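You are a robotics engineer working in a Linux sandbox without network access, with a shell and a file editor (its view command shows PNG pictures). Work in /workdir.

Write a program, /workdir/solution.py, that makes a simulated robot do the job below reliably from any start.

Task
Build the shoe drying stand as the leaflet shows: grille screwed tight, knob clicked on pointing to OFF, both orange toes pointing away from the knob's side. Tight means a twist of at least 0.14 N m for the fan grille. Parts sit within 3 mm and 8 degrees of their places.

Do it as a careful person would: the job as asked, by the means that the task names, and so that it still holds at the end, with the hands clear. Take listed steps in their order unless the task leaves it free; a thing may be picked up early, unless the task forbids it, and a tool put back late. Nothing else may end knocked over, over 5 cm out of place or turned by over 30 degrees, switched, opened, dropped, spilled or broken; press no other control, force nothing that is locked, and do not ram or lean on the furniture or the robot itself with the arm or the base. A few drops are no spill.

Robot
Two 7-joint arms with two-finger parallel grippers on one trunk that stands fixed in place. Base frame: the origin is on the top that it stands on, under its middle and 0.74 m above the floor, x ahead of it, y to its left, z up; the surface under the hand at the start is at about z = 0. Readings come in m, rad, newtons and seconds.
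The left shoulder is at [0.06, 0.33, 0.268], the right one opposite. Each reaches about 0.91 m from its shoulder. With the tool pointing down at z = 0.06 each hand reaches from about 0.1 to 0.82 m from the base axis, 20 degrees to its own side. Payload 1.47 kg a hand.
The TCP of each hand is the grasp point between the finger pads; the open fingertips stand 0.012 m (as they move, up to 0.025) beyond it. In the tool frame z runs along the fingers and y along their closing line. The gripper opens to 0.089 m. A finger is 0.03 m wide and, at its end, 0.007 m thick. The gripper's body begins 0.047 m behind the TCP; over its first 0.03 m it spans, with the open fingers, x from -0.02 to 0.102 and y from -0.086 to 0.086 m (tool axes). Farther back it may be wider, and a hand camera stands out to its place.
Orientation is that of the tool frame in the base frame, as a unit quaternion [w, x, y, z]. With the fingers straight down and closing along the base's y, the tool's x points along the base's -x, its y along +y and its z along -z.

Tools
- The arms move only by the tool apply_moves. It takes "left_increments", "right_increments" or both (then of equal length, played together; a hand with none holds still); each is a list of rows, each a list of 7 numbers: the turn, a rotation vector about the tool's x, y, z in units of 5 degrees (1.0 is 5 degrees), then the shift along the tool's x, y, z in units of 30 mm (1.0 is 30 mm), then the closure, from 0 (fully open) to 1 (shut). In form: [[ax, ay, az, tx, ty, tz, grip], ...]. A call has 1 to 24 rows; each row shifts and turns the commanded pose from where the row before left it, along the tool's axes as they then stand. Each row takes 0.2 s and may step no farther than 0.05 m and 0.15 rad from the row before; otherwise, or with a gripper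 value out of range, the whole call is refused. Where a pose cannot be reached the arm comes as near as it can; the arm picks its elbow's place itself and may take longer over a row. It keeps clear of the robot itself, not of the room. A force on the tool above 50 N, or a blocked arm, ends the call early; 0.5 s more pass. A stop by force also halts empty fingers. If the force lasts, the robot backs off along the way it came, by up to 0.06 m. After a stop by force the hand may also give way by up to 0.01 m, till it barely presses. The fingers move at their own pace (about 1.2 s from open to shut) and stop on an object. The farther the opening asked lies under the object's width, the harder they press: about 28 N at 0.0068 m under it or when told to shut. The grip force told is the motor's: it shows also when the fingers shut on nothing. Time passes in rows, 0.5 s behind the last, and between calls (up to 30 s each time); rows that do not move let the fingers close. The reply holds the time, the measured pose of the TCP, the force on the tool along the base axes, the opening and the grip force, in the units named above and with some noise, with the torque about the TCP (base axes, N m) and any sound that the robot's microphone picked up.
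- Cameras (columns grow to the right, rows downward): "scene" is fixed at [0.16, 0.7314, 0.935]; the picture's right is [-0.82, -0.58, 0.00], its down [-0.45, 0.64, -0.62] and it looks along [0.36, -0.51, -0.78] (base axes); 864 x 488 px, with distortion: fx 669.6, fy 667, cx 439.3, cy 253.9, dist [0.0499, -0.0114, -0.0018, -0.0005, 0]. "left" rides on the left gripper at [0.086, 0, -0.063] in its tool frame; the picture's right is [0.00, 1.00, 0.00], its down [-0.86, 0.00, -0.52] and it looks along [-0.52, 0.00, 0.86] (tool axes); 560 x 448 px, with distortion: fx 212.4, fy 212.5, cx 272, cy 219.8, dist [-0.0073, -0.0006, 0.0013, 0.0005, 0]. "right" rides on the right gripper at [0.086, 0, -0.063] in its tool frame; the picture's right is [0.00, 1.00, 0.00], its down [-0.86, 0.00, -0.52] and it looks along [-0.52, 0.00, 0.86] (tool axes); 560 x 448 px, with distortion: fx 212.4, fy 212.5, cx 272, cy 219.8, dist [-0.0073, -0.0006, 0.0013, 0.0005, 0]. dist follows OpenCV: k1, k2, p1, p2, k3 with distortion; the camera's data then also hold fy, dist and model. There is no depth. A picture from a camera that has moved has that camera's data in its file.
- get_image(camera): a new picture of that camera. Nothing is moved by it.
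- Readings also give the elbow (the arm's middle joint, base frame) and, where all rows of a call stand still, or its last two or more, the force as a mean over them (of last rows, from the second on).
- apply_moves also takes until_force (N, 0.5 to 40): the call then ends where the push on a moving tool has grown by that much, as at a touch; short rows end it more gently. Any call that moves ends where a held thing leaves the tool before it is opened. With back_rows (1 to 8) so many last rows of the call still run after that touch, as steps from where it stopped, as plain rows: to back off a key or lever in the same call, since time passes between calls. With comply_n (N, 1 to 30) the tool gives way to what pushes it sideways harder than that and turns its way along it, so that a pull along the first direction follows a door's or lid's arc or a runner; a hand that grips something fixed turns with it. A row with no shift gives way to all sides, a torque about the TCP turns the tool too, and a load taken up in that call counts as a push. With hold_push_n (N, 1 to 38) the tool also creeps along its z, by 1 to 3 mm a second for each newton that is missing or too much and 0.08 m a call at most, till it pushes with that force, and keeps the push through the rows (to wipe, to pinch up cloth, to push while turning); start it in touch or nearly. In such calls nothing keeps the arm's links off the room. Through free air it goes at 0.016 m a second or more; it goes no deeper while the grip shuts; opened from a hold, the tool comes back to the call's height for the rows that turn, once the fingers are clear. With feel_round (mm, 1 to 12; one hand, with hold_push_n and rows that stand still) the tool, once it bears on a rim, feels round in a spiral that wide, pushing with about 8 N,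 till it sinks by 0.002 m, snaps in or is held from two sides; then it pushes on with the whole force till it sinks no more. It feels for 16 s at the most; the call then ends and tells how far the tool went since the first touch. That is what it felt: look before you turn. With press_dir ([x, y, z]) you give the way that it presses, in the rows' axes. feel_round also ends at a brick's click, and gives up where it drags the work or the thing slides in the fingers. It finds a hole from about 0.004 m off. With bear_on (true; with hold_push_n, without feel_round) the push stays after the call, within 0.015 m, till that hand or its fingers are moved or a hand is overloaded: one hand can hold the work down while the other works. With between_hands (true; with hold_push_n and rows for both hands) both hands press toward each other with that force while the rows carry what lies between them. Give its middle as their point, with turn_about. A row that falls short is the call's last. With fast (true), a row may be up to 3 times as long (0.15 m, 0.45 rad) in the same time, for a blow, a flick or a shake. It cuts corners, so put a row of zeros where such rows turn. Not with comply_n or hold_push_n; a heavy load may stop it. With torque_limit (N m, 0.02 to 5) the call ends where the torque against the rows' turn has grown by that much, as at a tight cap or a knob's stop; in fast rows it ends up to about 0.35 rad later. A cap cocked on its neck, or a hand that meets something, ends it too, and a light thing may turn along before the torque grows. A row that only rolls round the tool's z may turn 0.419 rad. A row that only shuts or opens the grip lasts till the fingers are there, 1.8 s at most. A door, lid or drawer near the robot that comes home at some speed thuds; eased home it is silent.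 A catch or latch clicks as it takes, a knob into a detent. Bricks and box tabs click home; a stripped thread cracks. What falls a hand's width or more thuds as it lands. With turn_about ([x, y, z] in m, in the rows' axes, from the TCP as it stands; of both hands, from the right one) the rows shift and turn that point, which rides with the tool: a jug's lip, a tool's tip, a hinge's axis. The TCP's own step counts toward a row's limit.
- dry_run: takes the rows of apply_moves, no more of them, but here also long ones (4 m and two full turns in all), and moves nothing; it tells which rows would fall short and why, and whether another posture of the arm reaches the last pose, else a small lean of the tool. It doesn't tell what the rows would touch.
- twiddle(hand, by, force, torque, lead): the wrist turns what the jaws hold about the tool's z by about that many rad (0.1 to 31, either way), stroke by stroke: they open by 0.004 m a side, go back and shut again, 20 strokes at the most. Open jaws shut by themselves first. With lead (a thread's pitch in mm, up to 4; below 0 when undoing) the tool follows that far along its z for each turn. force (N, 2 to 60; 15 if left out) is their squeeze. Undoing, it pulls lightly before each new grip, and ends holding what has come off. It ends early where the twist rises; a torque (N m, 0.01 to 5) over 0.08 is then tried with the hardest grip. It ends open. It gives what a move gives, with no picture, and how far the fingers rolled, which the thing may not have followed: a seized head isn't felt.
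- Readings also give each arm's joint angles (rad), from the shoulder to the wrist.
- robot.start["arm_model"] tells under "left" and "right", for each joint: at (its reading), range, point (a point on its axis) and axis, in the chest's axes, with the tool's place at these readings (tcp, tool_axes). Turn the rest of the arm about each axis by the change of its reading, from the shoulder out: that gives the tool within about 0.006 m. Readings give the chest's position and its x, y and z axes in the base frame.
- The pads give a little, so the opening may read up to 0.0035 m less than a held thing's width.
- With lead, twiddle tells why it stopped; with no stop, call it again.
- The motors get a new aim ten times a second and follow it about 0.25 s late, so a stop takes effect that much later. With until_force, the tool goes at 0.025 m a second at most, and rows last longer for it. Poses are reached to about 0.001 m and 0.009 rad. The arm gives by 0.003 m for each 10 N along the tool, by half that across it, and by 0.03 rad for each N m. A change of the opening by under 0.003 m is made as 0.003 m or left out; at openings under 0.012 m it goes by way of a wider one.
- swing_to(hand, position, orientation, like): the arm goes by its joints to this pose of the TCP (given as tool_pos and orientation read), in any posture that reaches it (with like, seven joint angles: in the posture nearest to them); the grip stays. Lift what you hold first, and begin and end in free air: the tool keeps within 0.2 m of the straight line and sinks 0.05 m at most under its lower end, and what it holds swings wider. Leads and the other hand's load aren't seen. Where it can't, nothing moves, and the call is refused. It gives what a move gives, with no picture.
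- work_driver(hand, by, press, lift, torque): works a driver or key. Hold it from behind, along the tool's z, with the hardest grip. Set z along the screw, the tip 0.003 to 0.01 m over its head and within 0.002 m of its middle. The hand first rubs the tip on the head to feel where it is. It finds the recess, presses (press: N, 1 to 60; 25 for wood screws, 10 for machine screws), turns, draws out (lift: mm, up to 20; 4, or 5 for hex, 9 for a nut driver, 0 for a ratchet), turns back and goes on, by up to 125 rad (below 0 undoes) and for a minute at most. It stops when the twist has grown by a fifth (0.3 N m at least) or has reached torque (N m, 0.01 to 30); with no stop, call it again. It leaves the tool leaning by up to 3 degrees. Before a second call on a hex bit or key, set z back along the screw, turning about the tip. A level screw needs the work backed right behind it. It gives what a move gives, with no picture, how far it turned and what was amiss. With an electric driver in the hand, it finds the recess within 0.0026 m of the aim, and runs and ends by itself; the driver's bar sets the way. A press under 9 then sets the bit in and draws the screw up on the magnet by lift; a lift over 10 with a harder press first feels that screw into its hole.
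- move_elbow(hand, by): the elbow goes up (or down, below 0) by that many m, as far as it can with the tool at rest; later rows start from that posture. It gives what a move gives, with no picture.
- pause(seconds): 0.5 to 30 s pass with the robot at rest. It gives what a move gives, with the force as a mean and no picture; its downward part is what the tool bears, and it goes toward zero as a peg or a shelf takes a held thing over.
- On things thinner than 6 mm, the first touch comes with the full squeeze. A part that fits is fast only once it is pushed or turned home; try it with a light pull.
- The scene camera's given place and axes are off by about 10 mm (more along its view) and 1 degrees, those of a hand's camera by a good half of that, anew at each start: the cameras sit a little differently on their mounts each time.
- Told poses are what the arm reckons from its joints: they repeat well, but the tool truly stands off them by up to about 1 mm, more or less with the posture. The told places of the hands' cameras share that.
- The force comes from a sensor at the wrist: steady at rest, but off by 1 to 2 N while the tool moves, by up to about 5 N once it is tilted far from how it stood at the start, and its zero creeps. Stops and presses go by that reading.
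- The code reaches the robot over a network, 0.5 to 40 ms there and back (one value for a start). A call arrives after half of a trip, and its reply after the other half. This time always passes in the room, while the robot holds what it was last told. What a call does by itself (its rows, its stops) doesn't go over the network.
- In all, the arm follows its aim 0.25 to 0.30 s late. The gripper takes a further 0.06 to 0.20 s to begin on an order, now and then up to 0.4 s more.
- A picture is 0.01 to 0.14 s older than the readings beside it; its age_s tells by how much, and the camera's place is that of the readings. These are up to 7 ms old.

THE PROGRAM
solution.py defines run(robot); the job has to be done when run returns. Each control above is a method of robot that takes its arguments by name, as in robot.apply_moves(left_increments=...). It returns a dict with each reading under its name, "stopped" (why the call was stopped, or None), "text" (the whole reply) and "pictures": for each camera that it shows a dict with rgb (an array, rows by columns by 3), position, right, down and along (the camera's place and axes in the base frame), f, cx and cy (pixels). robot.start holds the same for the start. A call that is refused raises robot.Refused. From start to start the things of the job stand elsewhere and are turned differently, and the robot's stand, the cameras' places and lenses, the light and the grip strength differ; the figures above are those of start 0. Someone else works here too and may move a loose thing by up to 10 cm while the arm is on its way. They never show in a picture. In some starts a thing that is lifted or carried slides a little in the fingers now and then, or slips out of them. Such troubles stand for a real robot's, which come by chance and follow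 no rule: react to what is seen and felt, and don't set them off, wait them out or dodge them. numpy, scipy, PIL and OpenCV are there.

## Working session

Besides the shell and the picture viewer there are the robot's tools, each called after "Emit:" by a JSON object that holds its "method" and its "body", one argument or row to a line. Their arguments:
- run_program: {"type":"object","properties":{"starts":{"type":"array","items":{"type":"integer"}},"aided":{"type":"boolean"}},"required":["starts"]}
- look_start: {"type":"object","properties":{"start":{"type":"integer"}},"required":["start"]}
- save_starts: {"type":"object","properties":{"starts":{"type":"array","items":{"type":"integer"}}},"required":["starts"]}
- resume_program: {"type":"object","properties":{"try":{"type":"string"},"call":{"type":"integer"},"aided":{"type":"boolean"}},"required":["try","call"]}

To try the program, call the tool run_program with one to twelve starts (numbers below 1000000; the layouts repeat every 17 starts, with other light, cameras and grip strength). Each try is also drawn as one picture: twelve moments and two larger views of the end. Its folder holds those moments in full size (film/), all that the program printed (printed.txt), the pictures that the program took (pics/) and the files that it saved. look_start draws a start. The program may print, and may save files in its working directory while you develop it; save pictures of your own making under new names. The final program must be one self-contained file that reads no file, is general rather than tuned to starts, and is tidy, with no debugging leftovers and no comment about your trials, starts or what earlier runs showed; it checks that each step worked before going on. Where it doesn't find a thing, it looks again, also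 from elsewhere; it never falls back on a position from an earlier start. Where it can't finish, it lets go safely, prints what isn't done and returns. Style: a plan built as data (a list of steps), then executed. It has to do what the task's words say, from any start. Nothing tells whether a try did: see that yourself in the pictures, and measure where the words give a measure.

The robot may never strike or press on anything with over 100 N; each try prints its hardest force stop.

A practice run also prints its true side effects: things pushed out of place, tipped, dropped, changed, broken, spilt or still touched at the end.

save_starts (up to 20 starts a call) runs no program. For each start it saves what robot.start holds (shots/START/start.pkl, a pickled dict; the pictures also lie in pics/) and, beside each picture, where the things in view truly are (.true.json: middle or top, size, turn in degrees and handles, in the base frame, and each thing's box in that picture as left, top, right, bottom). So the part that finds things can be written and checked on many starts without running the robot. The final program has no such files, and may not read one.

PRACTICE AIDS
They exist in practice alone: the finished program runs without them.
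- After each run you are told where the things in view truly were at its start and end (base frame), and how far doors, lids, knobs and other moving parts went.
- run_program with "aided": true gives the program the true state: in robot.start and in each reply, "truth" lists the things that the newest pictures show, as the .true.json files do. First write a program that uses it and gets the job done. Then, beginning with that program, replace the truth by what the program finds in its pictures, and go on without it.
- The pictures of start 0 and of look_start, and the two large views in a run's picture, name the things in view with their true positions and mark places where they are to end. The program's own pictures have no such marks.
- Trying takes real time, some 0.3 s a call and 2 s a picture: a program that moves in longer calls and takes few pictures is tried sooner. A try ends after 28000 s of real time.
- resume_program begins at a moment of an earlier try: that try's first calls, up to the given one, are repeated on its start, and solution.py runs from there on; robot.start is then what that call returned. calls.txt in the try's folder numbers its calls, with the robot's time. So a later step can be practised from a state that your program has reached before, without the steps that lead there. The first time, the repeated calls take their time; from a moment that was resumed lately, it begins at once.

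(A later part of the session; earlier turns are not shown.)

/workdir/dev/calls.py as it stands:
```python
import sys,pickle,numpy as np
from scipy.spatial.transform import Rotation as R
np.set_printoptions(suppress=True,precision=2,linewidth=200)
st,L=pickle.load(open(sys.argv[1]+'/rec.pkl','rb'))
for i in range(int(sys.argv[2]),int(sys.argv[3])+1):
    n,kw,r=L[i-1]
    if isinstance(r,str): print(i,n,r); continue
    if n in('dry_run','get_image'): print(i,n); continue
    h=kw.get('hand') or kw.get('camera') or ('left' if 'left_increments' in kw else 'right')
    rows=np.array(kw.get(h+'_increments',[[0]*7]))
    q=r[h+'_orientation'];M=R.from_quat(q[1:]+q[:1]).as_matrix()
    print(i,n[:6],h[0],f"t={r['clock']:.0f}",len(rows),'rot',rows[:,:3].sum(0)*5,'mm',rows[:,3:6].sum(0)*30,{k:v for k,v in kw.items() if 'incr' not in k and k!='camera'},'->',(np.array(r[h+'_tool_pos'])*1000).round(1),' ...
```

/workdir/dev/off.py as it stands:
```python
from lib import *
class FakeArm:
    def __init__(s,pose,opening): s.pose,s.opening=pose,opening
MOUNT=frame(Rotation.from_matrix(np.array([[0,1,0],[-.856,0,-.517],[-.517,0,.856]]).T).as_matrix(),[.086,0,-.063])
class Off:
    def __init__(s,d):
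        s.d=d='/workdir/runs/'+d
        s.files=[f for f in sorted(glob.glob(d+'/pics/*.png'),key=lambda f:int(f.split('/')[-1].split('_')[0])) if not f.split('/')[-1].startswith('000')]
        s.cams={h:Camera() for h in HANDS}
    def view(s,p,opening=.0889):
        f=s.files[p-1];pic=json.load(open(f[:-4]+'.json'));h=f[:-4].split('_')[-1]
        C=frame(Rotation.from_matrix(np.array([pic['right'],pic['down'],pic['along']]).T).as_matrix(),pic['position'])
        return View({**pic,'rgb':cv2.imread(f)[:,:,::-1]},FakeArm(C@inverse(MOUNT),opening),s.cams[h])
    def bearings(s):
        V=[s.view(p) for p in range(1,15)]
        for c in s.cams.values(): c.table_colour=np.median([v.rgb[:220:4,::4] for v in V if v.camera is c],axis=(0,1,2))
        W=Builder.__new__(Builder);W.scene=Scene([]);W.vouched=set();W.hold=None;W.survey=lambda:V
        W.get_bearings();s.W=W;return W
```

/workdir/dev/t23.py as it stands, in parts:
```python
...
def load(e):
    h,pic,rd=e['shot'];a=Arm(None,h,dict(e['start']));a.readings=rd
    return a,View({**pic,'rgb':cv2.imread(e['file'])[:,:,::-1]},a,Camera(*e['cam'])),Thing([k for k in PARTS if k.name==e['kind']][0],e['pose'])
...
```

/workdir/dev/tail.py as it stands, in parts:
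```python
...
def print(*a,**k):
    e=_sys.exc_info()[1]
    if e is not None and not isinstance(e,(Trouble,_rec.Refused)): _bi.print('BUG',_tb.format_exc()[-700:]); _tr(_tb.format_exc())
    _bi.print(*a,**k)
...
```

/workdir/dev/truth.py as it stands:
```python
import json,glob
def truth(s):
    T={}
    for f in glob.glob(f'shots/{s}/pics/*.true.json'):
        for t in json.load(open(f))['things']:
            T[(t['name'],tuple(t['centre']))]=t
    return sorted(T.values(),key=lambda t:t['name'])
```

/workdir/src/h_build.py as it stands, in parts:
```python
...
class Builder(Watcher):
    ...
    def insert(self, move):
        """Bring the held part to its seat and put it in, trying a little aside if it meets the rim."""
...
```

```bash
cd /workdir; grep -n "TROUBLE" runs/044_start139/trace.txt | head -5; awk '/TROUBLE/{c++} c>=2' runs/044_start139/trace.txt | head -70 | cut -c1-230; cat dev/wrist.py; cat dev/tail.py | head -120
```

```text
9:!!! TROUBLE #57 p14 the left arm fell short
45:!!! TROUBLE #162 p27 injected
111:!!! TROUBLE #378 p67 injected
152:!!! TROUBLE #510 p90 the right arm fell short
156:!!! TROUBLE #515 p90 the right arm fell short
!!! TROUBLE #162 p27 injected
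LOOK AT [ 0.42 -0.18  0.15]
   U0 found knob in base [ 0.248 -0.038  0.009] tilt 180 err=[0.6 0.1 0. ] yaw=-76.2 tilt=180
NUDGE #172 knob left [  0.66 -54.28   0.05   0.25 -20.   -59.29] [-0.074 -0.031]
  SWING left [-0.068, -0.047, 0.237, 1.66, 0.005, 1.531, -0.374]
     -> [-0.07, -0.047, 0.237, 1.66, 0.007, 1.531, -0.374] [  0.46  -9.96   0.38   0.12   0.1  -20.89]
    #185 l {'until_force': 4} z=0.0444 F=[0.0, -0.5, 0.8] M=[0.03, -0.01, 0.0] w=0.0 force
    #186 l {'until_force': 15, 'hold_push_n': 4, 'press_dir': [-0.173524599094583, 0.3026619739850043, 0.9371685776916365]} z=0.0442 F=[1.8, 0.4, 4.4] M=[0.07, -0.03, -0.02] w=0.0
LOOK AT [ 0.38 -0.23  0.01]
  SWING right [-0.058, -0.042, 0.225, 1.653, 0.01, 1.536, 2.086]
     -> [-0.059, -0.044, 0.223, 1.651, 0.014, 1.538, 2.084] [   0.46    9.96    0.38    0.26    0.25 -120.07]
   U1 found knob in base [ 0.279 -0.109  0.009] tilt 180 err=[0. 0. 0.] yaw=-72.8 tilt=180
TAKE #203 t=442.7 knob right [  0.33  15.49   0.03  51.71 -30.44  59.51] cost 4.4
  SWING right [0.757, -0.047, -0.564, 1.651, -0.026, 1.538, -2.079]
     -> [0.276, -0.049, -0.096, 1.66, -0.005, 1.529, -2.089] [  0.46  10.03   0.38  -0.07  -0.09 119.91]
    held p37 w=0.0279 err=[ 0.6 -0.5  0. ] yaw=-72.1 tilt=180 grip [-2.2  0.  16. ]
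  SETDOWN [ 0.49 -5.28  0.03 -3.83 29.78  4.96]
    regauge p38 sup=0.51 SLID [ 1.6 -0.2 -0.4  0.5 -5.1 -5.8] err=[ 0.8 -1.   1.6] yaw=169.7 tilt=90
    #221 r {'until_force': 3} z=0.0304 F=[0.2, -0.4, 0.5] M=[0.05, -0.01, -0.03] w=0.0279 force
LOOK AT [ 0.52 -0.38  0.01]
   U2 found knob in base [0.428 0.037 0.014] tilt 90 err=[0.2 0.5 0. ] yaw=-179.6 tilt=86
TAKE #232 t=514.9 knob right [  0.45  -6.09   0.03   3.69 -59.89   3.53] cost 1.9
    held p43 w=0.0276 err=[-0.3 -0.5  0. ] yaw=179.2 tilt=86 grip [ 1.5  0.  32.4]
  SETDOWN [  0.38  62.54   0.03  11.98  27.5  -23.54]
    regauge p44 sup=0.63  err=[0.1 0.6 0.7] yaw=88.1 tilt=4
    #249 r {'until_force': 3} z=0.0302 F=[0.5, 0.3, 0.5] M=[-0.01, 0.03, 0.0] w=0.0276 force
LOOK AT [0.22 0.   0.01]
  SWING left [0.03, -0.042, 0.143, 1.649, 0.003, 1.536, -0.92]
     -> [0.028, -0.044, 0.141, 1.656, 0.005, 1.531, -0.922] [  0.46  -9.99   0.38   0.04   0.11 -52.52]
   U3 found knob in base [ 0.048 -0.264  0.009] tilt 0 err=[-0.3  0.7  0. ] yaw=-0.1 tilt=0
TAKE #265 t=594.2 knob left [  0.37 -63.46   0.03  -0.     0.   -71.54] cost 0.0
  SWING left [-0.979, -0.103, 1.084, 1.655, 0.091, 1.539, 2.026]
     -> [0.098, -0.049, 0.075, 1.66, 0.005, 1.529, 2.091] [  0.46 -10.08   0.38  -0.15  -0.06 120.03]
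    held p50 w=0.0276 err=[-0.3  1.3  0. ] yaw=0.3 tilt=0 grip [-0.5  0.4 30.4]
  INSERT knob [  0.52 -42.39   0.08  -0.09  -0.24  28.48] home z=0.0824
    regauge p51 sup=0.68  err=[-1.4 -0.3 -0.4] yaw=0.2 tilt=0
    #288 l {'hold_push_n': 14, 'comply_n': 2} z=0.0836 F=[-2.1, 1.6, 15.3] M=[0.16, 0.04, -0.01] w=0.0276
    gauge knob p52 1.7 sup=0.76 err=[-2.2  0.  -0.3] yaw=-0.4 tilt=0
TAKE #292 t=663.9 knob right [ 0.49 39.02  0.08 -0.   -0.    5.98] cost 1.2
  SWING right [0.248, -0.052, -0.068, 1.663, -0.005, 1.525, 0.421]
     -> [0.246, -0.045, -0.07, 1.655, -0.003, 1.534, 0.419] [  0.46  10.04   0.38   0.07   0.22 -23.93]
    held p54 w=0.0279 err=[-0.6 -0.6 -0.3] yaw=1.0 tilt=0 grip [-0.1  0.2 31. ]
    #306 r {'torque_limit': 0.3} z=0.0847 F=[-0.1, 0.4, 0.0] M=[-0.04, -0.01, 0.01] w=0.0276
    gauge knob p55 2.0 sup=0.68 err=[-0.1 -0.3 -0. ] yaw=-0.5 tilt=0
  PRESS knob
    #318 r {'until_force': 4} z=0.096 F=[0.1, 0.2, 0.9] M=[-0.01, 0.01, 0.01] w=0.0 force
    #319 r {'hold_push_n': 22, 'comply_n': 4} z=0.0947 F=[-3.6, -3.5, 23.6] M=[-0.17, 0.21, 0.02] w=0.0 heard: snap
    gauge knob p57 0.8 sup=0.80 err=[-0.5  0.1  0.8] yaw=0.5 tilt=0
TAKE #322 t=701.2 filter right [  0.24  34.68   0.05  -0.     0.   -66.23] cost 0.3
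    held p59 w=0.012 err=[-0.5  0.7 -0. ] yaw=0.5 tilt=0 grip [-0.4  0.  52.7]
  INSERT filter [  0.6   48.93   0.1   -0.06  -0.1  -49.  ] home z=0.1047
    regauge p60 sup=0.40  err=[-1.1  0.6 -0.2] yaw=-0.2 tilt=1
    #341 r {'until_force': 6} z=0.118 F=[-0.5, 0.0, 1.1] M=[0.01, -0.04, -0.02] w=0.012 force
    #342 r {'hold_push_n': 14, 'comply_n': 2} z=0.1062 F=[-0.3, -0.1, 11.1] M=[0.02, 0.03, 0.01] w=0.012
    gauge filter p61 1.3 sup=0.70 err=[-0.7 -0.2  0.3] yaw=-0.5 tilt=0
LOOK AT [0.45 0.12 0.08]
  SWING left [0.305, -0.045, -0.127, 1.655, -0.005, 1.531, 0.496]
     -> [0.305, -0.045, -0.127, 1.655, -0.003, 1.531, 0.497] [  0.46 -10.02   0.38  -0.11  -0.04  28.32]
    gauge filter p65 3.2 sup=0.76 err=[-0.4  0.3  2.2] yaw=0.4 tilt=0
TAKE #360 t=757.1 long duct right [ 0.41 46.13  0.08 -0.   -0.   33.79] cost 0.0
  SWING right [0.03, -0.052, 0.145, 1.663, 0.003, 1.527, 0.85]
     -> [0.028, -0.047, 0.143, 1.658, 0.002, 1.529, 0.846] [  0.46   9.94   0.38  -0.16  -0.04 -48.58]
    held p67 w=0.034 err=[0.6 0.2 0.4] yaw=-0.3 tilt=0 grip [ 0.   0.3 82.5]
  INSERT front long duct [  0.46  32.74   0.13  -0.14   0.07 -32.63] home z=0.1345
    #377 r {} z=0.2014 F=[-0.1, 0.1, 0.5] M=[-0.03, 0.0, 0.01] w=0.042 heard: thud
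### DROP front long duct at [ 0.084 -0.134  0.201]
!!! TROUBLE #378 p67 injected
LOOK AT [ 0.36 -0.03  0.2 ]
   U4 found long duct in base [ 0.086 -0.243  0.017] tilt 90 err=[-1.   0.7  0.1] yaw=44.5 tilt=90
TAKE #387 t=799.5 long duct left [  0.32 -24.08   0.08  -0.    -0.    57.56] cost 0.0

# practice: turn the wrist over on purpose
_W=[]
def _wrist(s):
    if _W: return
    _W.append(1)
    for arm in s.arms:
        k=np.array([1,arm.side,1,arm.side,1,arm.side])
        s.make_room_for(arm);s.steer(arm,k*[.63,4.6,.2,0,0,135])
        for p in [(.61,4.4,.2,4,-50,4.7),(.61,4.4,.18,4,-50,4.7),(.38,4.4,.18,4,-50,5),(.3,-52.8,.18,5,40,-7)]:
            with contextlib.suppress(Trouble): arm.follow(arm.leg(arm.here,k*p))
        j=arm.joints
        if arm.side>0: s.steer(arm,k*[.49,-52.8,.18,5,40,-7])
        else:
            with contextlib.suppress(Trouble): arm.follow(arm.leg(arm.here,k*[.49,-52.8,.18,5,40,-7]))
            j=arm.joints,arm.at_its_end;s.unwind(arm)
        print('wrist',j,'->',arm.joints)
PLAN.insert(2,Step('wrist',_wrist))


import pickle as _pk, time as _time, traceback as _tb
_run = run
_T = []
def _tr(*a): _T.append(' '.join(str(x) for x in a))
_NAMES={'base':'drying stand base','long duct':'long air duct','short duct':'short air duct','nozzle':'shoe nozzle','paddle':'glove paddle','filter':'odor filter','knob':'timer knob','grille':'fan grille','fan wheel':'fan wheel'}
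class _Rec:
    def __init__(s, robot): s.r=robot; s.start=robot.start; s.Refused=robot.Refused; s.log=[]; s.truth=[]; s.pics=0
    def strip(s,r):
        r=dict(r); r['pictures']={c:{k:v for k,v in p.items() if k!='rgb'} for c,p in r.get('pictures',{}).items()}; return r
    def __getattr__(s, name):
        f=getattr(s.r,name)
        def call(**kw):
            try: r=f(**kw)
            except s.r.Refused as e: s.log.append((name,kw,str(e))); _tr('  REFUSED',name,e); raise
            s.log.append((name,kw,s.strip(r)))
            if name=='get_image': s.truth=r.get('truth',[]); s.pics+=1
            h=kw.get('hand') or ('left' if 'left_increments' in kw else 'right')
            opts={k:v for k,v in kw.items() if not k.endswith('increments') and k not in('hand','position','orientation','like')}
            extra=[l[:130].replace('the force on the tool changed by as much as was asked; the commanded pose now','force').split(' lies ')[0].split('hand): ')[-1].replace('tool went since the first touch','went').split('; the comm')[0] for l in r['text'].split('\n') if l and not l.startswith(('clock','left_','right_','chest','truth','left joints','right joints','every row','hardest press','stops so far'))]
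            if name=='dry_run':
                if extra: _tr('    dry',*extra[:1])
            elif name!='get_image' and (extra or set(opts)-{'until_force'}) and (extra or opts.get('hold_push_n')!=1):
                _tr(f"    #{len(s.log)} {h[0]} {opts} z={r[h+'_tool_pos'][2]} F={r[h+'_ft_force']} M={r[h+'_torque']} w={r[h+'_opening']}",*extra)
            return r
        return call
def _err(th):
    c=[t for t in _rec.truth if t['name']==_NAMES.get(th.kind.name)]
    if not c: return ''
    P=apply(th.pose,np.vstack(th.kind.shape.solids)); L=np.vstack(th.kind.shape.solids); m=apply(th.pose,(L.min(0)+L.max(0))/2)
    t=min(c,key=lambda t:np.linalg.norm(np.array(t['centre'])-m))
    return f"err={((m-t['centre'])*1000).round(1)} yaw={round(wrap(heading(th.pose)-t['yaw'],th.kind.period),1) if th.kind.period else 0} tilt={t.get('tilt')}"
def _hook(cls,name,before=None,after=None):
    f=getattr(cls,name)
    def g(s,*a,**k):
        if before: before(s,*a)
        r=f(s,*a,**k)
        if after: after(s,r,*a)
        return r
    setattr(cls,name,g)
_support=support
def support(thing,views,blockers,*a):
    r=_support(thing,views,blockers,*a); import sys
    c=sys._getframe(1).f_code.co_name; c=sys._getframe(2).f_code.co_name if c=='<listcomp>' else c
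    if c=='refit' and (r[0]>.33 or r[1]<50 or thing.pose[2,3]>.04): pass
    elif c in('refit','carry') : _tr(f"      {c} {thing.kind.name} p{_rec.pics} n{len(views)} {r[0]:.2f}/{r[1]}",_err(thing))
    return r
_hook(Builder,'take',lambda s,h,*a:_tr(f"TAKE #{len(_rec.log)} t={h.arm.readings['clock']} {h.thing.kind.name} {h.arm.hand} {h.arm.polar(h.tool).round(2)} cost {h.cost:.1f}"),lambda s,r,h,*a:_tr('    held',f"p{_rec.pics} w={h.arm.opening}",_err(h.thing),'grip',(h.grip[:3,3]*1000).round(1)))
_hook(Builder,'regauge',lambda s,v:_G.append(s.hold.grip),lambda s,r,v:_tr(f"    regauge p{_rec.pics} sup={_support(s.hold.thing,[v],[])[0]:.2f}",'SLID %s'%np.round(to_step(s.hold.grip@inverse(_G[-1]))*[1e3,1e3,1e3,57,57,57],1) if s.hold.grip is not _G[-1] else '',_err(s.hold.thing)))
_G=[]
_hook(Builder,'insert',lambda s,m:_tr(f"  INSERT {m.seat.name} {m.hold.arm.polar(m.tool).round(2)} home z={m.tool[2,3]:.4f}"))
_hook(Builder,'set_down',lambda s,m:_tr(f"  SETDOWN {m.hold.arm.polar(m.tool).round(2)}"))
_hook(Watcher,'gauge',None,lambda s,r,p,seat,v:_tr(f"    gauge {seat.name} p{_rec.pics} {r*1000:.1f} sup={_support(p,v,s.scene.known(p))[0]:.2f}",_err(p)))
_hook(Watcher,'look_at',lambda s,p,*a:_tr('LOOK AT',np.round(p,2)))
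_hook(Arm,'swing',lambda s,p:_tr('  SWING',s.hand,s.joints),lambda s,r,p:_tr('     ->',s.joints,s.here.round(2)))
_hook(Builder,'press',lambda s,p,seat:_tr('  PRESS',seat.name))
_hook(Builder,'nudge',lambda s,m:_tr(f'NUDGE #{len(_rec.log)}',m.hold.thing.kind.name,m.hold.arm.hand,m.hold.arm.polar(m.hold.tool).round(2),(m.goal-m.hold.thing.pose)[:2,3].round(3)))
_hook(Watcher,'survey',lambda s:_tr('SURVEY'))
_init=Trouble.__init__
def _i(s,*a): _tr('!!! TROUBLE',f'#{len(_rec.log)} p{_rec.pics}',*a); _init(s,*a)
Trouble.__init__=_i
_B=[]
import builtins as _bi, sys as _sys
def print(*a,**k):
    e=_sys.exc_info()[1]
    if e is not None and not isinstance(e,(Trouble,_rec.Refused)): _bi.print('BUG',_tb.format_exc()[-700:]); _tr(_tb.format_exc())
    _bi.print(*a,**k)
_hook(Builder,'__init__',lambda s,r:_B.append(s))
def _check(robot):
    T=robot.get_image(camera='scene')['truth']; b=[t for t in T if t['name']==_NAMES['base']][0]
    B=shift(*b['centre'][:2])@turn('z',b['yaw']); out=[]; worst=0; wy=0
    for seat in SEATS:
        L=np.vstack(seat.kind.shape.solids); m=np.array(seat.place)*MM+(L.min(0)+L.max(0))/2
        c=[t for t in T if t['name']==_NAMES[seat.kind.name]]
        if not c: out.append(seat.name+' unseen'); continue
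        t=min(c,key=lambda t:np.linalg.norm(apply(inverse(B),t['centre'])-m)); e=(apply(inverse(B),t['centre'])-m)*1000
        y=wrap(t['yaw']-b['yaw'],seat.kind.period) if seat.kind.period else 0
        worst=max(worst,np.linalg.norm(e)); wy=max(wy,abs(y),t.get('tilt') or 0)
        if np.linalg.norm(e)>2.2 or abs(y)>3 or (t.get('tilt') or 0)>2: out.append(f"{seat.name} {e.round(1)} yaw {y:.0f} tilt {t.get('tilt')}")
    print(f'CHECK worst {worst:.1f} mm {wy:.0f} deg',*out,sep='; ')
def run(robot):
    global _rec
    np.set_printoptions(suppress=True,linewidth=200)
    _rec=_Rec(robot); t=_time.process_time()
    try: _run(_rec)
    except Exception: print(_tb.format_exc()[-900:]); _tr(_tb.format_exc())
    finally:
        if 'truth' in robot.start: _check(robot)
        for l in [l for n,k,r in _rec.log if isinstance(r,dict) for l in r['text'].split('\n') if 'hardest press' in l][-1:]: print(l)
        _el=[r[h+'_elbow'][2] for n,k,r in _rec.log if isinstance(r,dict) for h in HANDS if h+'_elbow' in r]
        print(f'elbow {min(_el):.2f} t={[r["clock"] for n,k,r in _rec.log if isinstance(r,dict) and "clock" in r][-1]:.0f}',end=' ')
        print(f'cpu {_time.process_time()-t:.0f}s calls {len(_rec.log)} pics {_rec.pics}')
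        _pk.dump((_rec.strip(robot.start),_rec.log),open('rec.pkl','wb')); _pk.dump({a.hand:(c.correction,c.table_colour) for a,c in _B[0].cameras.items()},open('cams.pkl','wb')); open('trace.txt','w').write('\n'.join(_T)+'\n')
```

```bash
cd /workdir; cat runs/044_start140/printed.txt | tail -30 | cut -c1-300; tail -60 runs/044_start140/trace.txt | cut -c1-230
```

```text
wrist [-0.098, 0.197, 1.107, 2.1, -0.159, 1.665, 0.07] -> [0.522, 0.909, 0.806, 1.075, -0.482, 2.073, 0.206]
wrist ([0.534, 0.894, 0.766, 1.087, -0.461, 2.061, 0.188], np.False_) -> [0.173, -0.045, 0.002, 1.656, 0.002, 1.534, -0.122]
drop grille: Trouble at 'set the grille on the housing': injected
Trouble at 'set the grille on the housing': the grille is not where it was
drop knob: Trouble at 'set the knob on its shaft': injected
Trouble at 'set the knob on its shaft': the left arm stopped in row 1 (left hand): the held thing left the tool
drop filter: Trouble at 'put the filter in its slot': injected
Trouble at 'put the filter in its slot': no free way for the left arm
Trouble at 'put the filter in its slot': no free way for the left arm
Trouble at 'put the filter in its slot': no free way for the left arm
Trouble at 'put the filter in its slot': no free way for the left arm
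Trouble at 'put the filter in its slot': no free way for the left arm
Trouble at 'put the filter in its slot': no free way for the left arm
Trouble at 'put the filter in its slot': no free way for the left arm
Not done: put the filter in its slot; see that the filter sits straight; put the long ducts on the base; put the short ducts on the rear long ducts; put the nozzles on the short ducts, toes away from the knob's side; put the paddles on the front long ducts; check the stand; take the hands away
CHECK worst 412.2 mm 121 deg; fan wheel unseen; grille unseen; knob unseen; filter [279.5 -96.1 -69. ] yaw -26 tilt 90; rear long duct [ 146.8 -210.   -52.4] yaw -16 tilt 0; rear long duct [  22.8 -210.   -52.4] yaw -16 tilt 0; front long duct [ 214.8 -124.   -52.4] yaw -16 tilt 0; front long duct [
elbow 0.37 t=1234 cpu 253s calls 605 pics 112
    held p90 w=0.0275 err=[-0.3  0.1 -0. ] yaw=-11.9 tilt=86 grip [-10.6   0.   28.4]
  SETDOWN [  0.45  44.     0.02   4.19 -59.85   4.  ]
    regauge p91 sup=0.58 SLID [-4.2  0.8  2.1 -0.3  7.   6. ] err=[ 1.2  1.  -2. ] yaw=1.4 tilt=5
    #482 r {'until_force': 3} z=0.0286 F=[0.0, -0.3, 0.8] M=[0.02, 0.02, 0.02] w=0.0275 force
LOOK AT [0.4  0.   0.01]
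  SWING right [0.003, -0.401, 0.407, 2.136, -2.302, -0.628, 2.149]
     -> [0.222, -0.049, -0.045, 1.663, -0.002, 1.525, -0.164] [ 0.46  9.96  0.38 -0.   -0.23  9.38]
  SWING left [0.733, -0.051, -0.539, 1.653, -0.023, 1.536, 0.991]
     -> [0.337, -0.054, -0.155, 1.667, -0.01, 1.524, 0.979] [ 0.46 -9.98  0.38  0.03 -0.25 55.62]
   U7 found knob in base [-0.045 -0.274  0.009] tilt 0 err=[-0.2 -0.3  0. ] yaw=-0.1 tilt=0
TAKE #500 t=1003.9 knob right [  0.47  44.23   0.03  -0.     0.   -59.23] cost 0.4
  SWING right [0.148, -0.051, 0.026, 1.66, 0.0, 1.532, -0.164]
     -> [0.148, -0.049, 0.024, 1.66, 0.002, 1.531, -0.164] [ 0.46 10.02  0.38 -0.   -0.    9.32]
    held p97 w=0.0282 err=[-0.2 -0.1  0. ] yaw=-1.4 tilt=0 grip [-0.3  0.2 31.2]
  INSERT knob [ 0.49 13.23  0.08  0.34  0.05  1.03] home z=0.0832
    regauge p98 sup=0.70  err=[0.1 0.5 0.3] yaw=-1.8 tilt=0
    #522 r {'until_force': 6} z=0.095 F=[-0.3, -0.1, 0.1] M=[0.05, 0.01, -0.01] w=0.0282 force
    #523 r {'hold_push_n': 12, 'comply_n': 2} z=0.0847 F=[-0.7, -0.2, 11.1] M=[0.08, 0.12, -0.01] w=0.0282
    #525 r {'hold_push_n': 14, 'comply_n': 2} z=0.0843 F=[0.2, -0.4, 13.9] M=[0.05, 0.06, -0.01] w=0.0282
    gauge knob p99 1.8 sup=0.71 err=[ 0.6  0.1 -0.2] yaw=-0.8 tilt=0
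  PRESS knob
    #538 r {'until_force': 4} z=0.0961 F=[-0.2, -0.2, 0.8] M=[0.08, -0.02, 0.0] w=0.0 force
    #539 r {'hold_push_n': 22, 'comply_n': 4} z=0.0946 F=[-4.2, -1.2, 21.7] M=[0.02, 0.1, 0.01] w=0.0 heard: snap
    gauge knob p101 -0.0 sup=0.82 err=[-0.4 -0.5 -0. ] yaw=-1.7 tilt=0
TAKE #542 t=1087.2 filter right [  0.36   5.86   0.05  -0.     0.   -41.06] cost 0.5
    held p103 w=0.0122 err=[-1.   0.3  0. ] yaw=-0.2 tilt=0 grip [-0.2  0.1 52. ]
  INSERT filter [  0.6   22.18   0.1   -0.14  -0.18 -54.28] home z=0.1040
    #556 r {} z=0.1689 F=[-0.1, -0.2, 0.0] M=[0.07, -0.01, 0.0] w=0.0198 heard: thud
### DROP filter at [ 0.157 -0.085  0.169]
!!! TROUBLE #557 p103 injected
LOOK AT [ 0.45 -0.27  0.17]
      refit short duct p107 n4 0.32/387 err=[-3.   4.6 -0.1] yaw=3.2 tilt=0
   U8 found filter in base [ 0.195 -0.053  0.006] tilt 90 err=[0.4 0.2 0. ] yaw=-35.9 tilt=90
NUDGE #567 filter left [  0.76 -58.52   0.04   0.   -20.   -90.  ] [-0.074  0.031]
  SWING left [0.246, -0.045, -0.066, 1.656, -0.005, 1.531, -2.087]
     -> [0.244, -0.047, -0.068, 1.658, -0.003, 1.531, -2.089] [   0.46  -10.      0.38    0.      0.   -119.84]
      refit short duct p108 n1 0.13/186 err=[-4.2  4.1 -0.1] yaw=16.0 tilt=0
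    #580 l {'until_force': 4} z=0.036 F=[-0.4, -0.4, 0.6] M=[0.08, -0.09, 0.06] w=0.0 force
    #581 l {'until_force': 15, 'hold_push_n': 4, 'press_dir': [-6.599399454650101e-05, 0.34169890539960857, 0.939809477337562]} z=0.0359 F=[0.3, -1.0, 3.4] M=[0.1, -0.11, 0.08] w=0.0
LOOK AT [ 0.38 -0.29  0.01]
  SWING right [0.307, -0.045, -0.131, 1.655, -0.009, 1.536, -2.086]
     -> [0.309, -0.044, -0.129, 1.653, -0.007, 1.536, -2.084] [  0.46  10.01   0.38  -0.12   0.23 119.68]
      refit short duct p112 n4 0.25/415 err=[-3.2  4.7 -0.1] yaw=4.5 tilt=0
   U9 found filter in base [ 0.208 -0.132  0.006] tilt 90 err=[ 0.1 -0.1  0. ] yaw=-83.1 tilt=90
TAKE #598 t=1197.2 filter left [   0.7   -63.54    0.03   29.09   -7.32 -104.13] cost 3.3
  SWING left [0.243, -0.047, -0.066, 1.655, -0.002, 1.536, -1.497]
     -> [0.243, -0.045, -0.068, 1.656, 0.002, 1.532, -1.499] [  0.46  -9.94   0.38  -0.25   0.05 -85.9 ]
!!! TROUBLE #603 p112 no free way for the left arm
TAKE #603 t=1225.2 filter left [   0.7   -63.54    0.03   29.09   -7.32 -104.13] cost 5.8
!!! TROUBLE #603 p112 no free way for the left arm
TAKE #603 t=1225.2 filter left [   0.7   -63.54    0.03   29.09   -7.32 -104.13] cost 8.3
!!! TROUBLE #603 p112 no free way for the left arm
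TAKE #603 t=1225.2 filter left [   0.7   -63.54    0.03   29.09   -7.32 -104.13] cost 10.8
!!! TROUBLE #603 p112 no free way for the left arm
TAKE #603 t=1225.2 filter left [   0.7   -63.54    0.03   29.09   -7.32 -104.13] cost 13.3
!!! TROUBLE #603 p112 no free way for the left arm
TAKE #603 t=1225.2 filter left [   0.7   -63.54    0.03   29.09   -7.32 -104.13] cost 15.8
!!! TROUBLE #603 p112 no free way for the left arm
TAKE #603 t=1225.2 filter left [   0.7   -63.54    0.03   29.09   -7.32 -104.13] cost 18.3
!!! TROUBLE #603 p112 no free way for the left arm
```

```bash
cd /workdir; sed -n 111,165p runs/044_start139/trace.txt | cut -c1-250; python dev/calls.py runs/044_start139 495 520 | cut -c1-330
```

```text
!!! TROUBLE #378 p67 injected
LOOK AT [ 0.36 -0.03  0.2 ]
   U4 found long duct in base [ 0.086 -0.243  0.017] tilt 90 err=[-1.   0.7  0.1] yaw=44.5 tilt=90
TAKE #387 t=799.5 long duct left [  0.32 -24.08   0.08  -0.    -0.    57.56] cost 0.0
  SWING left [0.335, -0.038, -0.157, 1.649, -0.005, 1.534, -2.089]
     -> [0.335, -0.044, -0.157, 1.653, -0.003, 1.536, -2.089] [   0.46   -9.96    0.38   -0.13    0.19 -119.98]
    held p73 w=0.034 err=[-1.5 -1.3  0.4] yaw=0.5 tilt=0 grip [-0.1  0.4 82.3]
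  INSERT front long duct [  0.42 -21.06   0.13  -0.12   0.11  21.17] home z=0.1343
    regauge p74 sup=0.58  err=[-1.4 -0.8  0.2] yaw=-0.1 tilt=0
    #410 l {'hold_push_n': 14, 'comply_n': 2} z=0.1343 F=[-1.2, 0.8, 12.8] M=[0.22, -0.18, -0.16] w=0.034
    gauge front long duct p75 0.5 sup=0.71 err=[-0.  -0.7  0.9] yaw=1.2 tilt=0
TAKE #414 t=854.0 long duct left [  0.64 -50.27   0.08  -0.     0.   -37.85] cost 0.0
    held p77 w=0.034 err=[-0.4  1.4  0.4] yaw=-0.2 tilt=0 grip [-0.4  0.2 82.8]
  INSERT rear long duct [  0.52 -24.7    0.13  -0.06   0.15  24.85] home z=0.1348
    regauge p78 sup=0.39  err=[-1.9 -0.1  0.1] yaw=-0.0 tilt=0
    #432 l {'hold_push_n': 14, 'comply_n': 2} z=0.1342 F=[-1.2, 0.2, 12.7] M=[-0.07, 0.28, 0.0] w=0.034
    gauge rear long duct p79 0.8 sup=0.73 err=[-1.  -0.5  1.2] yaw=0.4 tilt=0
TAKE #436 t=882.0 long duct right [ 0.67 27.27  0.08 -0.   -0.    4.98] cost 0.1
  SWING right [-0.105, -0.052, 0.265, 1.66, 0.017, 1.531, 2.086]
     -> [-0.105, -0.049, 0.267, 1.66, 0.016, 1.527, 2.086] [   0.46    9.98    0.38    0.15   -0.06 -120.34]
    held p81 w=0.034 err=[0.4 0.  0.4] yaw=0.2 tilt=0 grip [-0.2  0.2 82. ]
  INSERT front long duct [  0.46  32.73   0.13  -0.16   0.01 -32.89] home z=0.1340
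    regauge p82 sup=0.60  err=[-0.5 -0.1  0.5] yaw=-0.1 tilt=0
    #458 r {'until_force': 6} z=0.1341 F=[-0.6, 0.3, 0.8] M=[-0.09, -0.06, 0.01] w=0.034 force
    #459 r {'hold_push_n': 14, 'comply_n': 2} z=0.1341 F=[-0.3, -1.7, 13.2] M=[0.04, 0.08, -0.1] w=0.034
    gauge front long duct p83 -1.1 sup=0.76 err=[-0.3 -0.5 -0.7] yaw=-1.1 tilt=0
TAKE #463 t=926.5 long duct right [  0.33  60.14   0.03  -0.     0.   -49.61] cost 0.0
    held p84 w=0.034 err=[-0.6  0.   0.1] yaw=44.3 tilt=90 grip [68.   0.  14.4]
  SETDOWN [ 0.41 55.77  0.03 -0.   -0.    4.23]
    regauge p85 sup=0.38  err=[-0.4 -0.   0.7] yaw=34.1 tilt=90
    #478 r {'until_force': 3} z=0.0322 F=[-0.6, -0.1, 0.8] M=[0.04, -0.11, 0.01] w=0.034 force
LOOK AT [0.3  0.03 0.02]
  SWING left [0.068, -0.051, 0.101, 1.663, 0.005, 1.525, 0.422]
     -> [0.068, -0.051, 0.101, 1.663, 0.007, 1.525, 0.422] [ 0.46 -9.92  0.38 -0.18 -0.18 24.51]
   U5 found long duct in base [ 0.026 -0.189  0.017] tilt 90 err=[-0.3  0.5  0.1] yaw=-44.6 tilt=90
TAKE #494 t=973.5 long duct right [  0.4   55.63   0.04   3.35 -39.86   4.81] cost 1.2
  SWING right [-0.042, -0.051, 0.209, 1.662, 0.007, 1.527, -0.082]
     -> [-0.042, -0.045, 0.209, 1.653, 0.007, 1.534, -0.08] [ 0.46  9.99  0.38 -0.11  0.12  4.26]
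    held p90 w=0.034 err=[0.  0.1 0.1] yaw=45.0 tilt=90 grip [47.3 -0.  63.9]
  SETDOWN [ 0.4  60.09  0.08  0.08 50.   -0.09]
    #510 r {} z=0.1961 F=[-0.2, 0.0, -0.4] M=[0.02, -0.02, 0.01] w=0.034 right hand out of reach, approached as far as the arm can: row 6 (row 6: joint 1 at its end (1 is at the shoulder); short by 0.003
!!! TROUBLE #510 p90 the right arm fell short
  SWING right [2.793, -0.543, -1.19, 1.669, 2.433, -1.4, -2.583]
  REFUSED swing_to it found no way there; nothing moved
    #515 r {} z=0.3798 F=[0.3, 0.0, 0.1] M=[-0.02, 0.07, 0.0] w=0.034 right hand out of reach, approached as far as the arm can: row 2 (row 2: joint 1 at its end (1 is at the shoulder); short by 0.002
!!! TROUBLE #515 p90 the right arm fell short
  SWING right [2.686, -0.4, -1.243, 1.649, 2.606, -1.316, -2.721]
  REFUSED swing_to it found no way there; nothing moved
  SETDOWN [ 0.4  60.09  0.08  0.08 50.   -0.09]
    #520 r {} z=0.4001 F=[0.1, 0.5, -0.2] M=[-0.09, 0.03, 0.0] w=0.034 right hand out of reach, approached as far as the arm can: row 2 (row 2: joint 1 at its end (1 is at the shoulder); short by 0.002
!!! TROUBLE #520 p90 the right arm fell short
  SWING right [2.702, -0.417, -1.232, 1.651, 2.583, -1.328, -2.698]
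  REFUSED swing_to it found no way there; nothing moved
    #525 r {} z=0.3822 F=[-0.2, 0.0, 0.4] M=[-0.01, -0.01, 0.0] w=0.034 right hand out of reach, approached as far as the arm can: row 2 (row 2: joint 1 at its end (1 is at the shoulder); short by 0.003
!!! TROUBLE #525 p90 the right arm fell short
495 apply_ l t=994 4 rot [-0. -0.  0.] mm [   0.62   -0.36 -159.8 ] {} -> [299.1  25.8 360.3] z [0. 0.] yaw -6.5 F [-0.6, 0.4, -0.1] w 0.046 elb  
496 apply_ l t=998 19 rot [   0.25   -0.12 -131.54] mm [-468.66  526.33   -1.1 ] {} -> [188.2 601.3 361.4] z [ 0.3 -0. ] yaw 124.7 F [-0.3, -0.6, 0.1] w 0.046 elb  
497 apply_ r t=999 1 rot [-0. -0.  0.] mm [  0.06  -0.04 -17.5 ] {} -> [ 187.4 -601.3  379.6] z [ 0.1 -0.1] yaw 119.3 F [-0.7, 0.2, 0.0] w 0.0481 elb  
498 apply_ r t=1002 14 rot [  0.01  -0.14 -74.88] mm [ 173.46 -491.82    0.01] {} -> [ 512.9 -250.1  379.7] z [ 0.1 -0.2] yaw -165.7 F [-0.8, -0.2, 0.4] w 0.0481 elb  
499 swing_ r t=1003 1 rot [0 0 0] mm [0 0 0] {'hand': 'right', 'position': [0.5132115663856157, -0.25012183827321205, 0.38], 'orientation': [6.076012066870265e-17, 0.9922880737696161, 0.12395313087850911, 7.589940248732956e-18], 'like': [np.float64(0.17453292519943295), 0, 0, 1.7, 0, 1.5, np.float64(-0.0740125872020788)]} -> [ 5
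500 dry_run
501 dry_run
502 apply_ r t=1005 9 rot [ 15.54  40.09 -42.57] mm [ -46.29 -344.06  -14.72] {} -> [284.9  -1.1 380.2] z [18.4 32.1] yaw -119.4 F [-0.1, -0.5, 0.3] w 0.0481 elb  
503 apply_ r t=1008 8 rot [ 0.22 -0.2   0.15] mm [-188.42    0.1   225.44] {} -> [285.5  -0.1  87.1] z [18.2 32.1] yaw -119.6 F [0.0, -0.3, 0.6] w 0.0481 elb  
504 apply_ r t=1009 1 rot [0. 0. 0.] mm [0. 0. 0.] {} -> [285.2  -0.1  87. ] z [18.1 32.1] yaw -119.6 F [0.0, -0.5, 0.7] w 0.0481 elb  
505 get_image
506 apply_ r t=1012 6 rot [-0.41  0.01  0.32] mm [-33.4    0.81  39.02] {'until_force': 6} -> [285.   -0.3  35.5] z [18.3 32.1] yaw -120.0 F [-0.4, 0.0, 0.4] w 0.0481 elb  
507 apply_ r t=1013 1 rot [0. 0. 0.] mm [0. 0. 0.] {} -> [285.1  -0.6  35.3] z [18.3 32. ] yaw -120.1 F [-0.5, -0.4, 1.4] w 0.034 elb  
508 apply_ r t=1014 2 rot [-0. -0. -0.] mm [ 12.88  -0.07 -15.3 ] {'until_force': 9} -> [285.   -1.   54.9] z [18.3 32.1] yaw -120.0 F [-0.5, 0.2, -0.2] w 0.034 elb  
509 apply_ r t=1016 4 rot [-0. -0.  0.] mm [  90.44   -0.43 -107.35] {} -> [284.1  -0.9 195. ] z [18.4 31.9] yaw -120.1 F [0.3, 0.1, 0.0] w 0.034 elb  
510 apply_ r t=1018 13 rot [  0.13 -89.98   1.85] mm [  2.21 -29.97   0.94] {} -> [277.    6.3 196.1] z [1.1 6.1] yaw -120.1 F [-0.2, 0.0, -0.4] w 0.034 elb  
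511 apply_ r t=1019 5 rot [-1.93 34.16 -0.73] mm [-2.81  9.77 -0.1 ] {} -> [283.3  -0.2 194.8] z [18.3 31.8] yaw -120.1 F [-0.3, -0.1, 0.1] w 0.034 elb  
512 apply_ r t=1021 5 rot [ -1.4  -19.89  -0.49] mm [  97.36    1.58 -156.48] {} -> [283.3   0.1 380.6] z [10.9 16.1] yaw -119.7 F [0.1, 0.0, 0.3] w 0.034 elb  
513 apply_ r t=1021 1 rot [0.01 0.17 0.11] mm [-0.45  0.14  0.48] {} -> [283.4  -0.1 380.4] z [11. 16.] yaw -119.7 F [0.1, 0.0, 0.1] w 0.034 elb  
514 swing_to it found no way there; nothing moved
515 apply_ r t=1022 10 rot [  1.64 -69.72   0.39] mm [  1.88 -28.98  -0.17] {} -> [280.1   1.1 379.8] z [5.8 8.2] yaw -119.9 F [0.3, 0.0, 0.1] w 0.034 elb  
516 apply_ r t=1023 2 rot [-0.34  9.89  0.05] mm [ 0.04  0.   -0.2 ] {} -> [279.4   1.8 380. ] z [10.8 16.8] yaw -120.0 F [-0.3, -0.1, 0.2] w 0.034 elb  
517 apply_ r t=1024 1 rot [-0.26 -0.37 -0.17] mm [-0.24  0.96 -0.07] {} -> [280.8   1.  379.7] z [10.8 16.1] yaw -119.9 F [-0.2, 0.0, 0.6] w 0.034 elb  
518 swing_to it found no way there; nothing moved
519 apply_ r t=1026 2 rot [ 0. -0. -0.] mm [  6.75   0.43 -18.82] {'until_force': 9} -> [280.1   1.2 400.4] z [10.8 16.1] yaw -119.9 F [-0.2, -0.1, -0.2] w 0.034 elb  
520 apply_ r t=1026 10 rot [  1.31 -69.73   0.21] mm [ -0.8  -25.46   0.34] {} -> [278.5   2.3 400.1] z [6.8 9.7] yaw -120.0 F [0.1, 0.5, -0.2] w 0.034 elb  
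```

```bash
cd /workdir; cat > /tmp/j.py <<'E'
import sys; sys.path.insert(0,'dev')
import pickle
s,L=pickle.load(open('runs/044_start139/rec.pkl','rb'))
for i in range(497,520):
    n,k,r=L[i]
    if isinstance(r,dict): print(i+1,n,r.get('right_joint angles'),r.get('right_elbow'), r['text'][:200] if n=='dry_run' else '')
    else: print(i+1,n,r)
import numpy as np
print(np.array(s['arm_model']['right']['range']))
print(np.array(s['arm_model']['left']['range']))
E
python /tmp/j.py; ls dev; grep -n "def \|^class " dev/*ik*.py 2>/dev/null | head -40
```

```text
498 apply_moves [-0.042, -0.051, 0.209, 1.662, 0.007, 1.527, -0.082] [0.0969, -0.3211, 0.5629] 
499 swing_to [-0.042, -0.045, 0.209, 1.653, 0.007, 1.534, -0.08] [0.0991, -0.321, 0.5629] 
500 dry_run None None every row is in reach
501 dry_run None None every row is in reach
502 apply_moves [0.527, -0.826, 0.316, 2.529, 0.55, 0.77, -0.501] [-0.1049, -0.4067, 0.5031] 
503 apply_moves [2.695, -0.316, -1.658, 2.96, 0.401, -0.606, -0.559] [0.169, -0.3239, 0.5449] 
504 apply_moves [2.693, -0.316, -1.655, 2.96, 0.401, -0.604, -0.557] [0.169, -0.3239, 0.5449] 
505 get_image None None 
506 apply_moves [3.054, -0.707, -2.039, 2.885, 0.473, -0.918, -0.826] [0.2709, -0.302, 0.4761] 
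507 apply_moves [3.054, -0.705, -2.039, 2.885, 0.473, -0.918, -0.824] [0.2709, -0.302, 0.4761] 
508 apply_moves [2.941, -0.646, -1.883, 2.902, 0.565, -0.852, -0.857] [0.2551, -0.3189, 0.4921] 
509 apply_moves [2.042, -0.49, -0.724, 2.63, 1.869, -0.476, -1.859] [0.1378, -0.4061, 0.5449] 
510 apply_moves [3.054, -0.756, -1.559, 1.932, 2.316, -1.216, -2.429] [0.2639, -0.2949, 0.4819] 
511 apply_moves [2.124, -0.525, -0.784, 2.635, 1.822, -0.524, -1.824] [0.1521, -0.4081, 0.5402] 
512 apply_moves [2.793, -0.543, -1.19, 1.667, 2.433, -1.4, -2.585] [0.2031, -0.33, 0.529] 
513 apply_moves [2.793, -0.543, -1.19, 1.669, 2.433, -1.4, -2.583] [0.2031, -0.33, 0.529] 
514 swing_to it found no way there; nothing moved
515 apply_moves [3.061, -0.459, -1.548, 1.47, 2.594, -1.515, -2.726] [0.1929, -0.288, 0.531] 
516 apply_moves [2.672, -0.401, -1.225, 1.656, 2.606, -1.307, -2.717] [0.1702, -0.3302, 0.5451] 
517 apply_moves [2.686, -0.4, -1.243, 1.649, 2.606, -1.316, -2.721] [0.17, -0.3289, 0.5451] 
518 swing_to it found no way there; nothing moved
519 apply_moves [2.74, -0.394, -1.274, 1.567, 2.608, -1.375, -2.737] [0.1701, -0.3221, 0.5451] 
520 apply_moves [3.065, -0.433, -1.546, 1.415, 2.606, -1.538, -2.744] [0.1859, -0.287, 0.5351] 
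[[-3.05433  3.05433]
 [-2.02458  2.05949]
 [-3.05433  3.05433]
 [-0.05236  3.15905]
 [-3.05433  3.05433]
 [-1.65806  3.10669]
 [-3.05433  3.05433]]
[[-3.05433  3.05433]
 [-2.02458  2.05949]
 [-3.05433  3.05433]
 [-0.05236  3.15905]
 [-3.05433  3.05433]
 [-1.65806  3.10669]
 [-3.05433  3.05433]]
ba.py
build.sh
cal0.npy
calib2.py
calib_check.py
calls.py
crook.py
data.py
dims.py
doubt.py
ex_base.py
ex_survey.py
final_028.py
final_033.py
final_039.py
inject.py
joints.py
jstat.py
layouts.py
lib.py
lint.py
mkroom.py
models.py
mont.py
o.png
off.py
offs.py
offs2.py
p3.txt
par.json
ref.pkl
regauge.pkl
regauge_res.pkl
regauge_res0.0005.pkl
regauge_res0.pkl
replay.py
restage_sim.py
room.pkl
rum.sh
showfit.py
src_021
src_027
src_031
src_034
src_039
stats.py
strip.py
sub.py
t.py
t10.py
t11.py
t12.py
t13.py
t14.py
t15.py
t16.py
t17.py
t18.py
t19.py
t2.py
t20.py
t21.py
t22.py
t23.py
t24.py
t25.py
t26.py
t27.py
t28.py
t29.py
t3.py
t30.py
t4.py
t5.py
t6.py
t7.py
t8.py
t9.py
t_base3.py
t_base4.py
t_below.py
t_cal.py
t_cls.py
t_col.py
t_duct.py
t_duct2.py
t_duct3.py
t_find.py
t_held.py
t_knob.py
t_knob2.py
t_one.py
t_parts.py
t_parts3.py
t_plan.py
t_rum.py
t_seat.py
t_seat2.py
t_seed.py
t_state.py
t_topple.py
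tail.py
tr.sh
truth.py
u.py
wrist.py
```

```bash
cd /workdir; cat dev/lib.py | head -60; cat dev/restage_sim.py; ls runs | wc -l; ls runs | tail -60 | tr '\n' ' '
```

```text
import sys,glob,pickle,json,time,os;sys.path.insert(0,'/workdir/dev')
import u
from truth import truth
for _f in sorted(glob.glob('/workdir/src/*.py')): exec(compile(open(_f).read(),_f,'exec'))
np.set_printoptions(suppress=True,precision=2,linewidth=170)
KIND={'drying stand base':BASE,'long air duct':LONG_DUCT,'short air duct':SHORT_DUCT,'shoe nozzle':NOZZLE,'glove paddle':PADDLE,'odor filter':FILTER,'timer knob':KNOB,'fan grille':GRILLE,'fan wheel':FAN}
def true_things(s):
    return [Thing(KIND[t['name']],shift(*t['centre'][:2])@turn('z',t['yaw'])@shift(0,-0.0145 if t['name']=='shoe nozzle' else 0)) for t in truth(s%17)]
def start_of(s):
    d=glob.glob(f'/workdir/runs/01[012]_start{s}')[0];st=pickle.load(open(d+'/log.pkl','rb'))[0]['start']
    st['pictures']={h:json.load(open(d+f'/pics/000_{h}.json')) for h in HANDS};return st
def load_survey(s,mounts=None):
    d=glob.glob(f'/workdir/runs/01[012]_start{s}')[0];L=pickle.load(open(d+'/log.pkl','rb'));st=start_of(s)
    fs=[f for f in sorted(glob.glob(d+'/pics/*.png')) if not f.split('/')[-1].startswith('000') and 'scene' not in f]
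    C={h:Camera(mounts[h].copy() if mounts else np.eye(4)) for h in HANDS};V=[]
    for f,l in zip(fs,[l for l in L if l['tag']=='view']):
        V.append(View({**l['pic'],'rgb':cv2.imread(f)[:,:,::-1]},Arm(None,l['hand'],{**st,**l['read']}),C[l['hand']]))
    for c in C.values(): c.table_colour=np.median(np.vstack([v.rgb[:220:4,::4].reshape(-1,3) for v in V if v.camera is c]),0)
    return V
def draw(v,things,z=2,g=0.8):
    im=cv2.resize(u.gam(v.rgb.clip(0,255),g),None,fx=z,fy=z,interpolation=cv2.INTER_CUBIC)
    for t in things:
        o,w,p,_=v.evidence(t,things,3)
        for q,oo,ww in zip(v.project(p)[0],o,w): cv2.circle(im,tuple(int(x) for x in (q+.5)*z),1 if z>1 else 0,(0,255,0) if abs(oo)<1 and ww>.1 else (255,0,0),-1)
    return im
def perr(a,b):
    p=a.kind.period;return np.r_[(a.pose[:2,3]-b.pose[:2,3])*1000,wrap(heading(a.pose)-heading(b.pose),p) if p else 0]
class Run:
    def __init__(s,d):
        s.d=d=glob.glob(f'/workdir/runs/{d}*')[0];s.start,s.L=pickle.load(open(d+'/rec.pkl','rb'))
        s.cams={h:Camera(*c) for h,c in pickle.load(open(d+'/cams.pkl','rb')).items()}
        s.files=[f for f in sorted(glob.glob(d+'/pics/*.png'),key=lambda f:int(f.split('/')[-1].split('_')[0])) if not f.split('/')[-1].startswith('000')]
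        s.shots=[];rd=dict(s.start);pics=rd['pictures']
        for n,kw,r in s.L:
            if isinstance(r,str): continue
            rd={**rd,**r}
            if n=='get_image': s.shots.append((kw['camera'],r['pictures'][kw['camera']],{**rd,'pictures':pics},r.get('truth')))
    def arm(s,p):
        h,pic,rd,_=s.shots[p-1];a=Arm(None,h,dict(s.start));a.readings=rd;return a
    def view(s,p):
        h,pic,rd,_=s.shots[p-1]
        return View({**pic,'rgb':cv2.imread(s.files[p-1])[:,:,::-1]},s.arm(p),s.cams[h])
    def truth(s,p,kind=None): return [t for t in s.shots[p-1][3] if kind is None or KIND.get(t['name']) is kind]
    def things(s,p,kind=None):
        out=[]
        for t in s.truth(p,kind):
            k=KIND.get(t['name'])
            if k:
                L=np.vstack(k.shape.solids);out.append(Thing(k,shift(*t['centre'])@turn('z',t['yaw'])@shift(*-(L.min(0)+L.max(0))/2)))
        return out
def crop(v,t,r=40,z=6,others=(),g=.8):
    c=v.project(t.middle)[0];x0,y0=np.clip(c.astype(int)-r,0,np.array(v.size)-2*r)
    im=cv2.resize(u.gam(v.rgb[y0:y0+2*r,x0:x0+2*r],g),None,fx=z,fy=z,interpolation=cv2.INTER_CUBIC)
    for q in v.project(v.contour(t,list(others),1.5)[0])[0]: cv2.circle(im,tuple(int(x) for x in (q-[x0,y0]+.5)*z),1,(0,255,0),-1)
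    return im
def nearest(R,p,kind):
    a=R.arm(p);T=R.things(p,kind);return min(T,key=lambda t:np.linalg.norm((t.middle-a.pose[:3,3])*[1,1,.3])) if T else None
from off import *
import lib
if len(sys.argv)>2:
    exec(compile(open(sys.argv[2]).read(),'old','exec'),lib.__dict__);Planner=lib.Planner
st=pickle.load(open('/workdir/shots/67/start.pkl','rb'))
arms=[Arm(None,h,dict(st)) for h in HANDS]
O=Off('041_start67');O.cams={h:Camera(*c) for h,c in pickle.load(open('/tmp/c67.pkl','rb')).items()}
sc=Scene(arms);P=Planner(arms,sc)
(poses,_),lost=pickle.load(open('/tmp/cal_041_start67.pkl','rb'))
for t,p in zip(sc.things,poses): sc.move(t,p)
sc.map_table([O.view(p) for p in range(1,15)])
sc.move(sc.base,shift(.59,0)@turn('z',-84))
free=list(sc.parts)
for seat in SEATS:
    p=next(q for q in free if q.kind is seat.kind);free.remove(p);p.pose=seat.pose(sc.base);p.lost=False;sc.seated[seat]=p
full=dict(sc.seated);rng=np.random.default_rng(int(os.environ.get('SEED',1)));out=[];t0=time.time()
for n in range(int(sys.argv[1])):
    seat=[PADDLE_SEATS[1],NOZZLE_SEATS[1],NOZZLE_SEATS[1] if 'SEED' in os.environ else PADDLE_SEATS[1],FRONT_SEATS[1],SHORT_SEATS[1],FILTER_SEAT][n%6];i=SEATS.index(seat)
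    while 'SEED' in os.environ:
        sc.base.pose=shift(rng.uniform(.45,.64),rng.uniform(-.15,.15))@turn('z',rng.uniform(-115,-65))
        if P.seats_in_reach(np.zeros((1,3)))[0]>.008: break
    sc.seated={s:full[s] for s in SEATS[:i]}
    for s in SEATS: full[s].pose=s.pose(sc.base) if s in sc.seated else shift(z=-1)
    p=full[seat];k=p.kind;ri=1 if n%6==0 else rng.integers(1,len(k.rests));ri=0 if 'SEED' in os.environ and n%6==2 else ri;rest=k.rests[ri]
    while 1:
        xy=np.r_[rng.uniform(.3,.72),rng.uniform(-.45,.45),0]
        if beside(sc.base.pose,xy)>.05 and sc.table[cell_of(xy)] and min(apart(xy,a.shoulder) for a in arms)<.68: break
    pose=turn('z',rng.uniform(0,360))@rest;p.pose=shift(*(xy-apply(pose,k.shape.middle))[:2])@pose;s=''
    for j in range(6):
        if P.mounting(p,[seat],sc.obstacles(p)): break
        m=P.restaging(p);s+='r'
        if not m: m=P.nudging(p);s=s[:-1]+'n'
        if not m: s+='FAIL'+str(xy[:2]);break
        p.pose=m.goal
    else: s+='LOOP'
    print(f'[{n} {k.name[:3]}{ri}:{s}]' if len(s)>2 or 'n' in s else len(s),end=' ',flush=True)
print(time.time()-t0)
167
030_start126 031_start110 031_start113 031_start116 031_start119 032_start110 032_start113 032_start116 032_start119 033_start40 033_start41 033_start42 033_start43 033_start44 033_start45 033_start46 033_start47 033_start48 033_start49 033_start50 033_start51 034_start40 035_start40 036_start40 037_start40 038_start127 038_start128 038_start129 038_start130 038_start131 038_start40 039_start52 039_start53 039_start54 039_start55 039_start56 039_start57 040_start58 040_start59 040_start60 040_start61 040_start62 040_start63 041_start64 041_start65 041_start66 041_start67 041_start68 043_start132 043_start133 043_start134 043_start135 043_start136 043_start67 044_start137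 044_start138 044_start139 044_start140 044_start141 044_start67 
```

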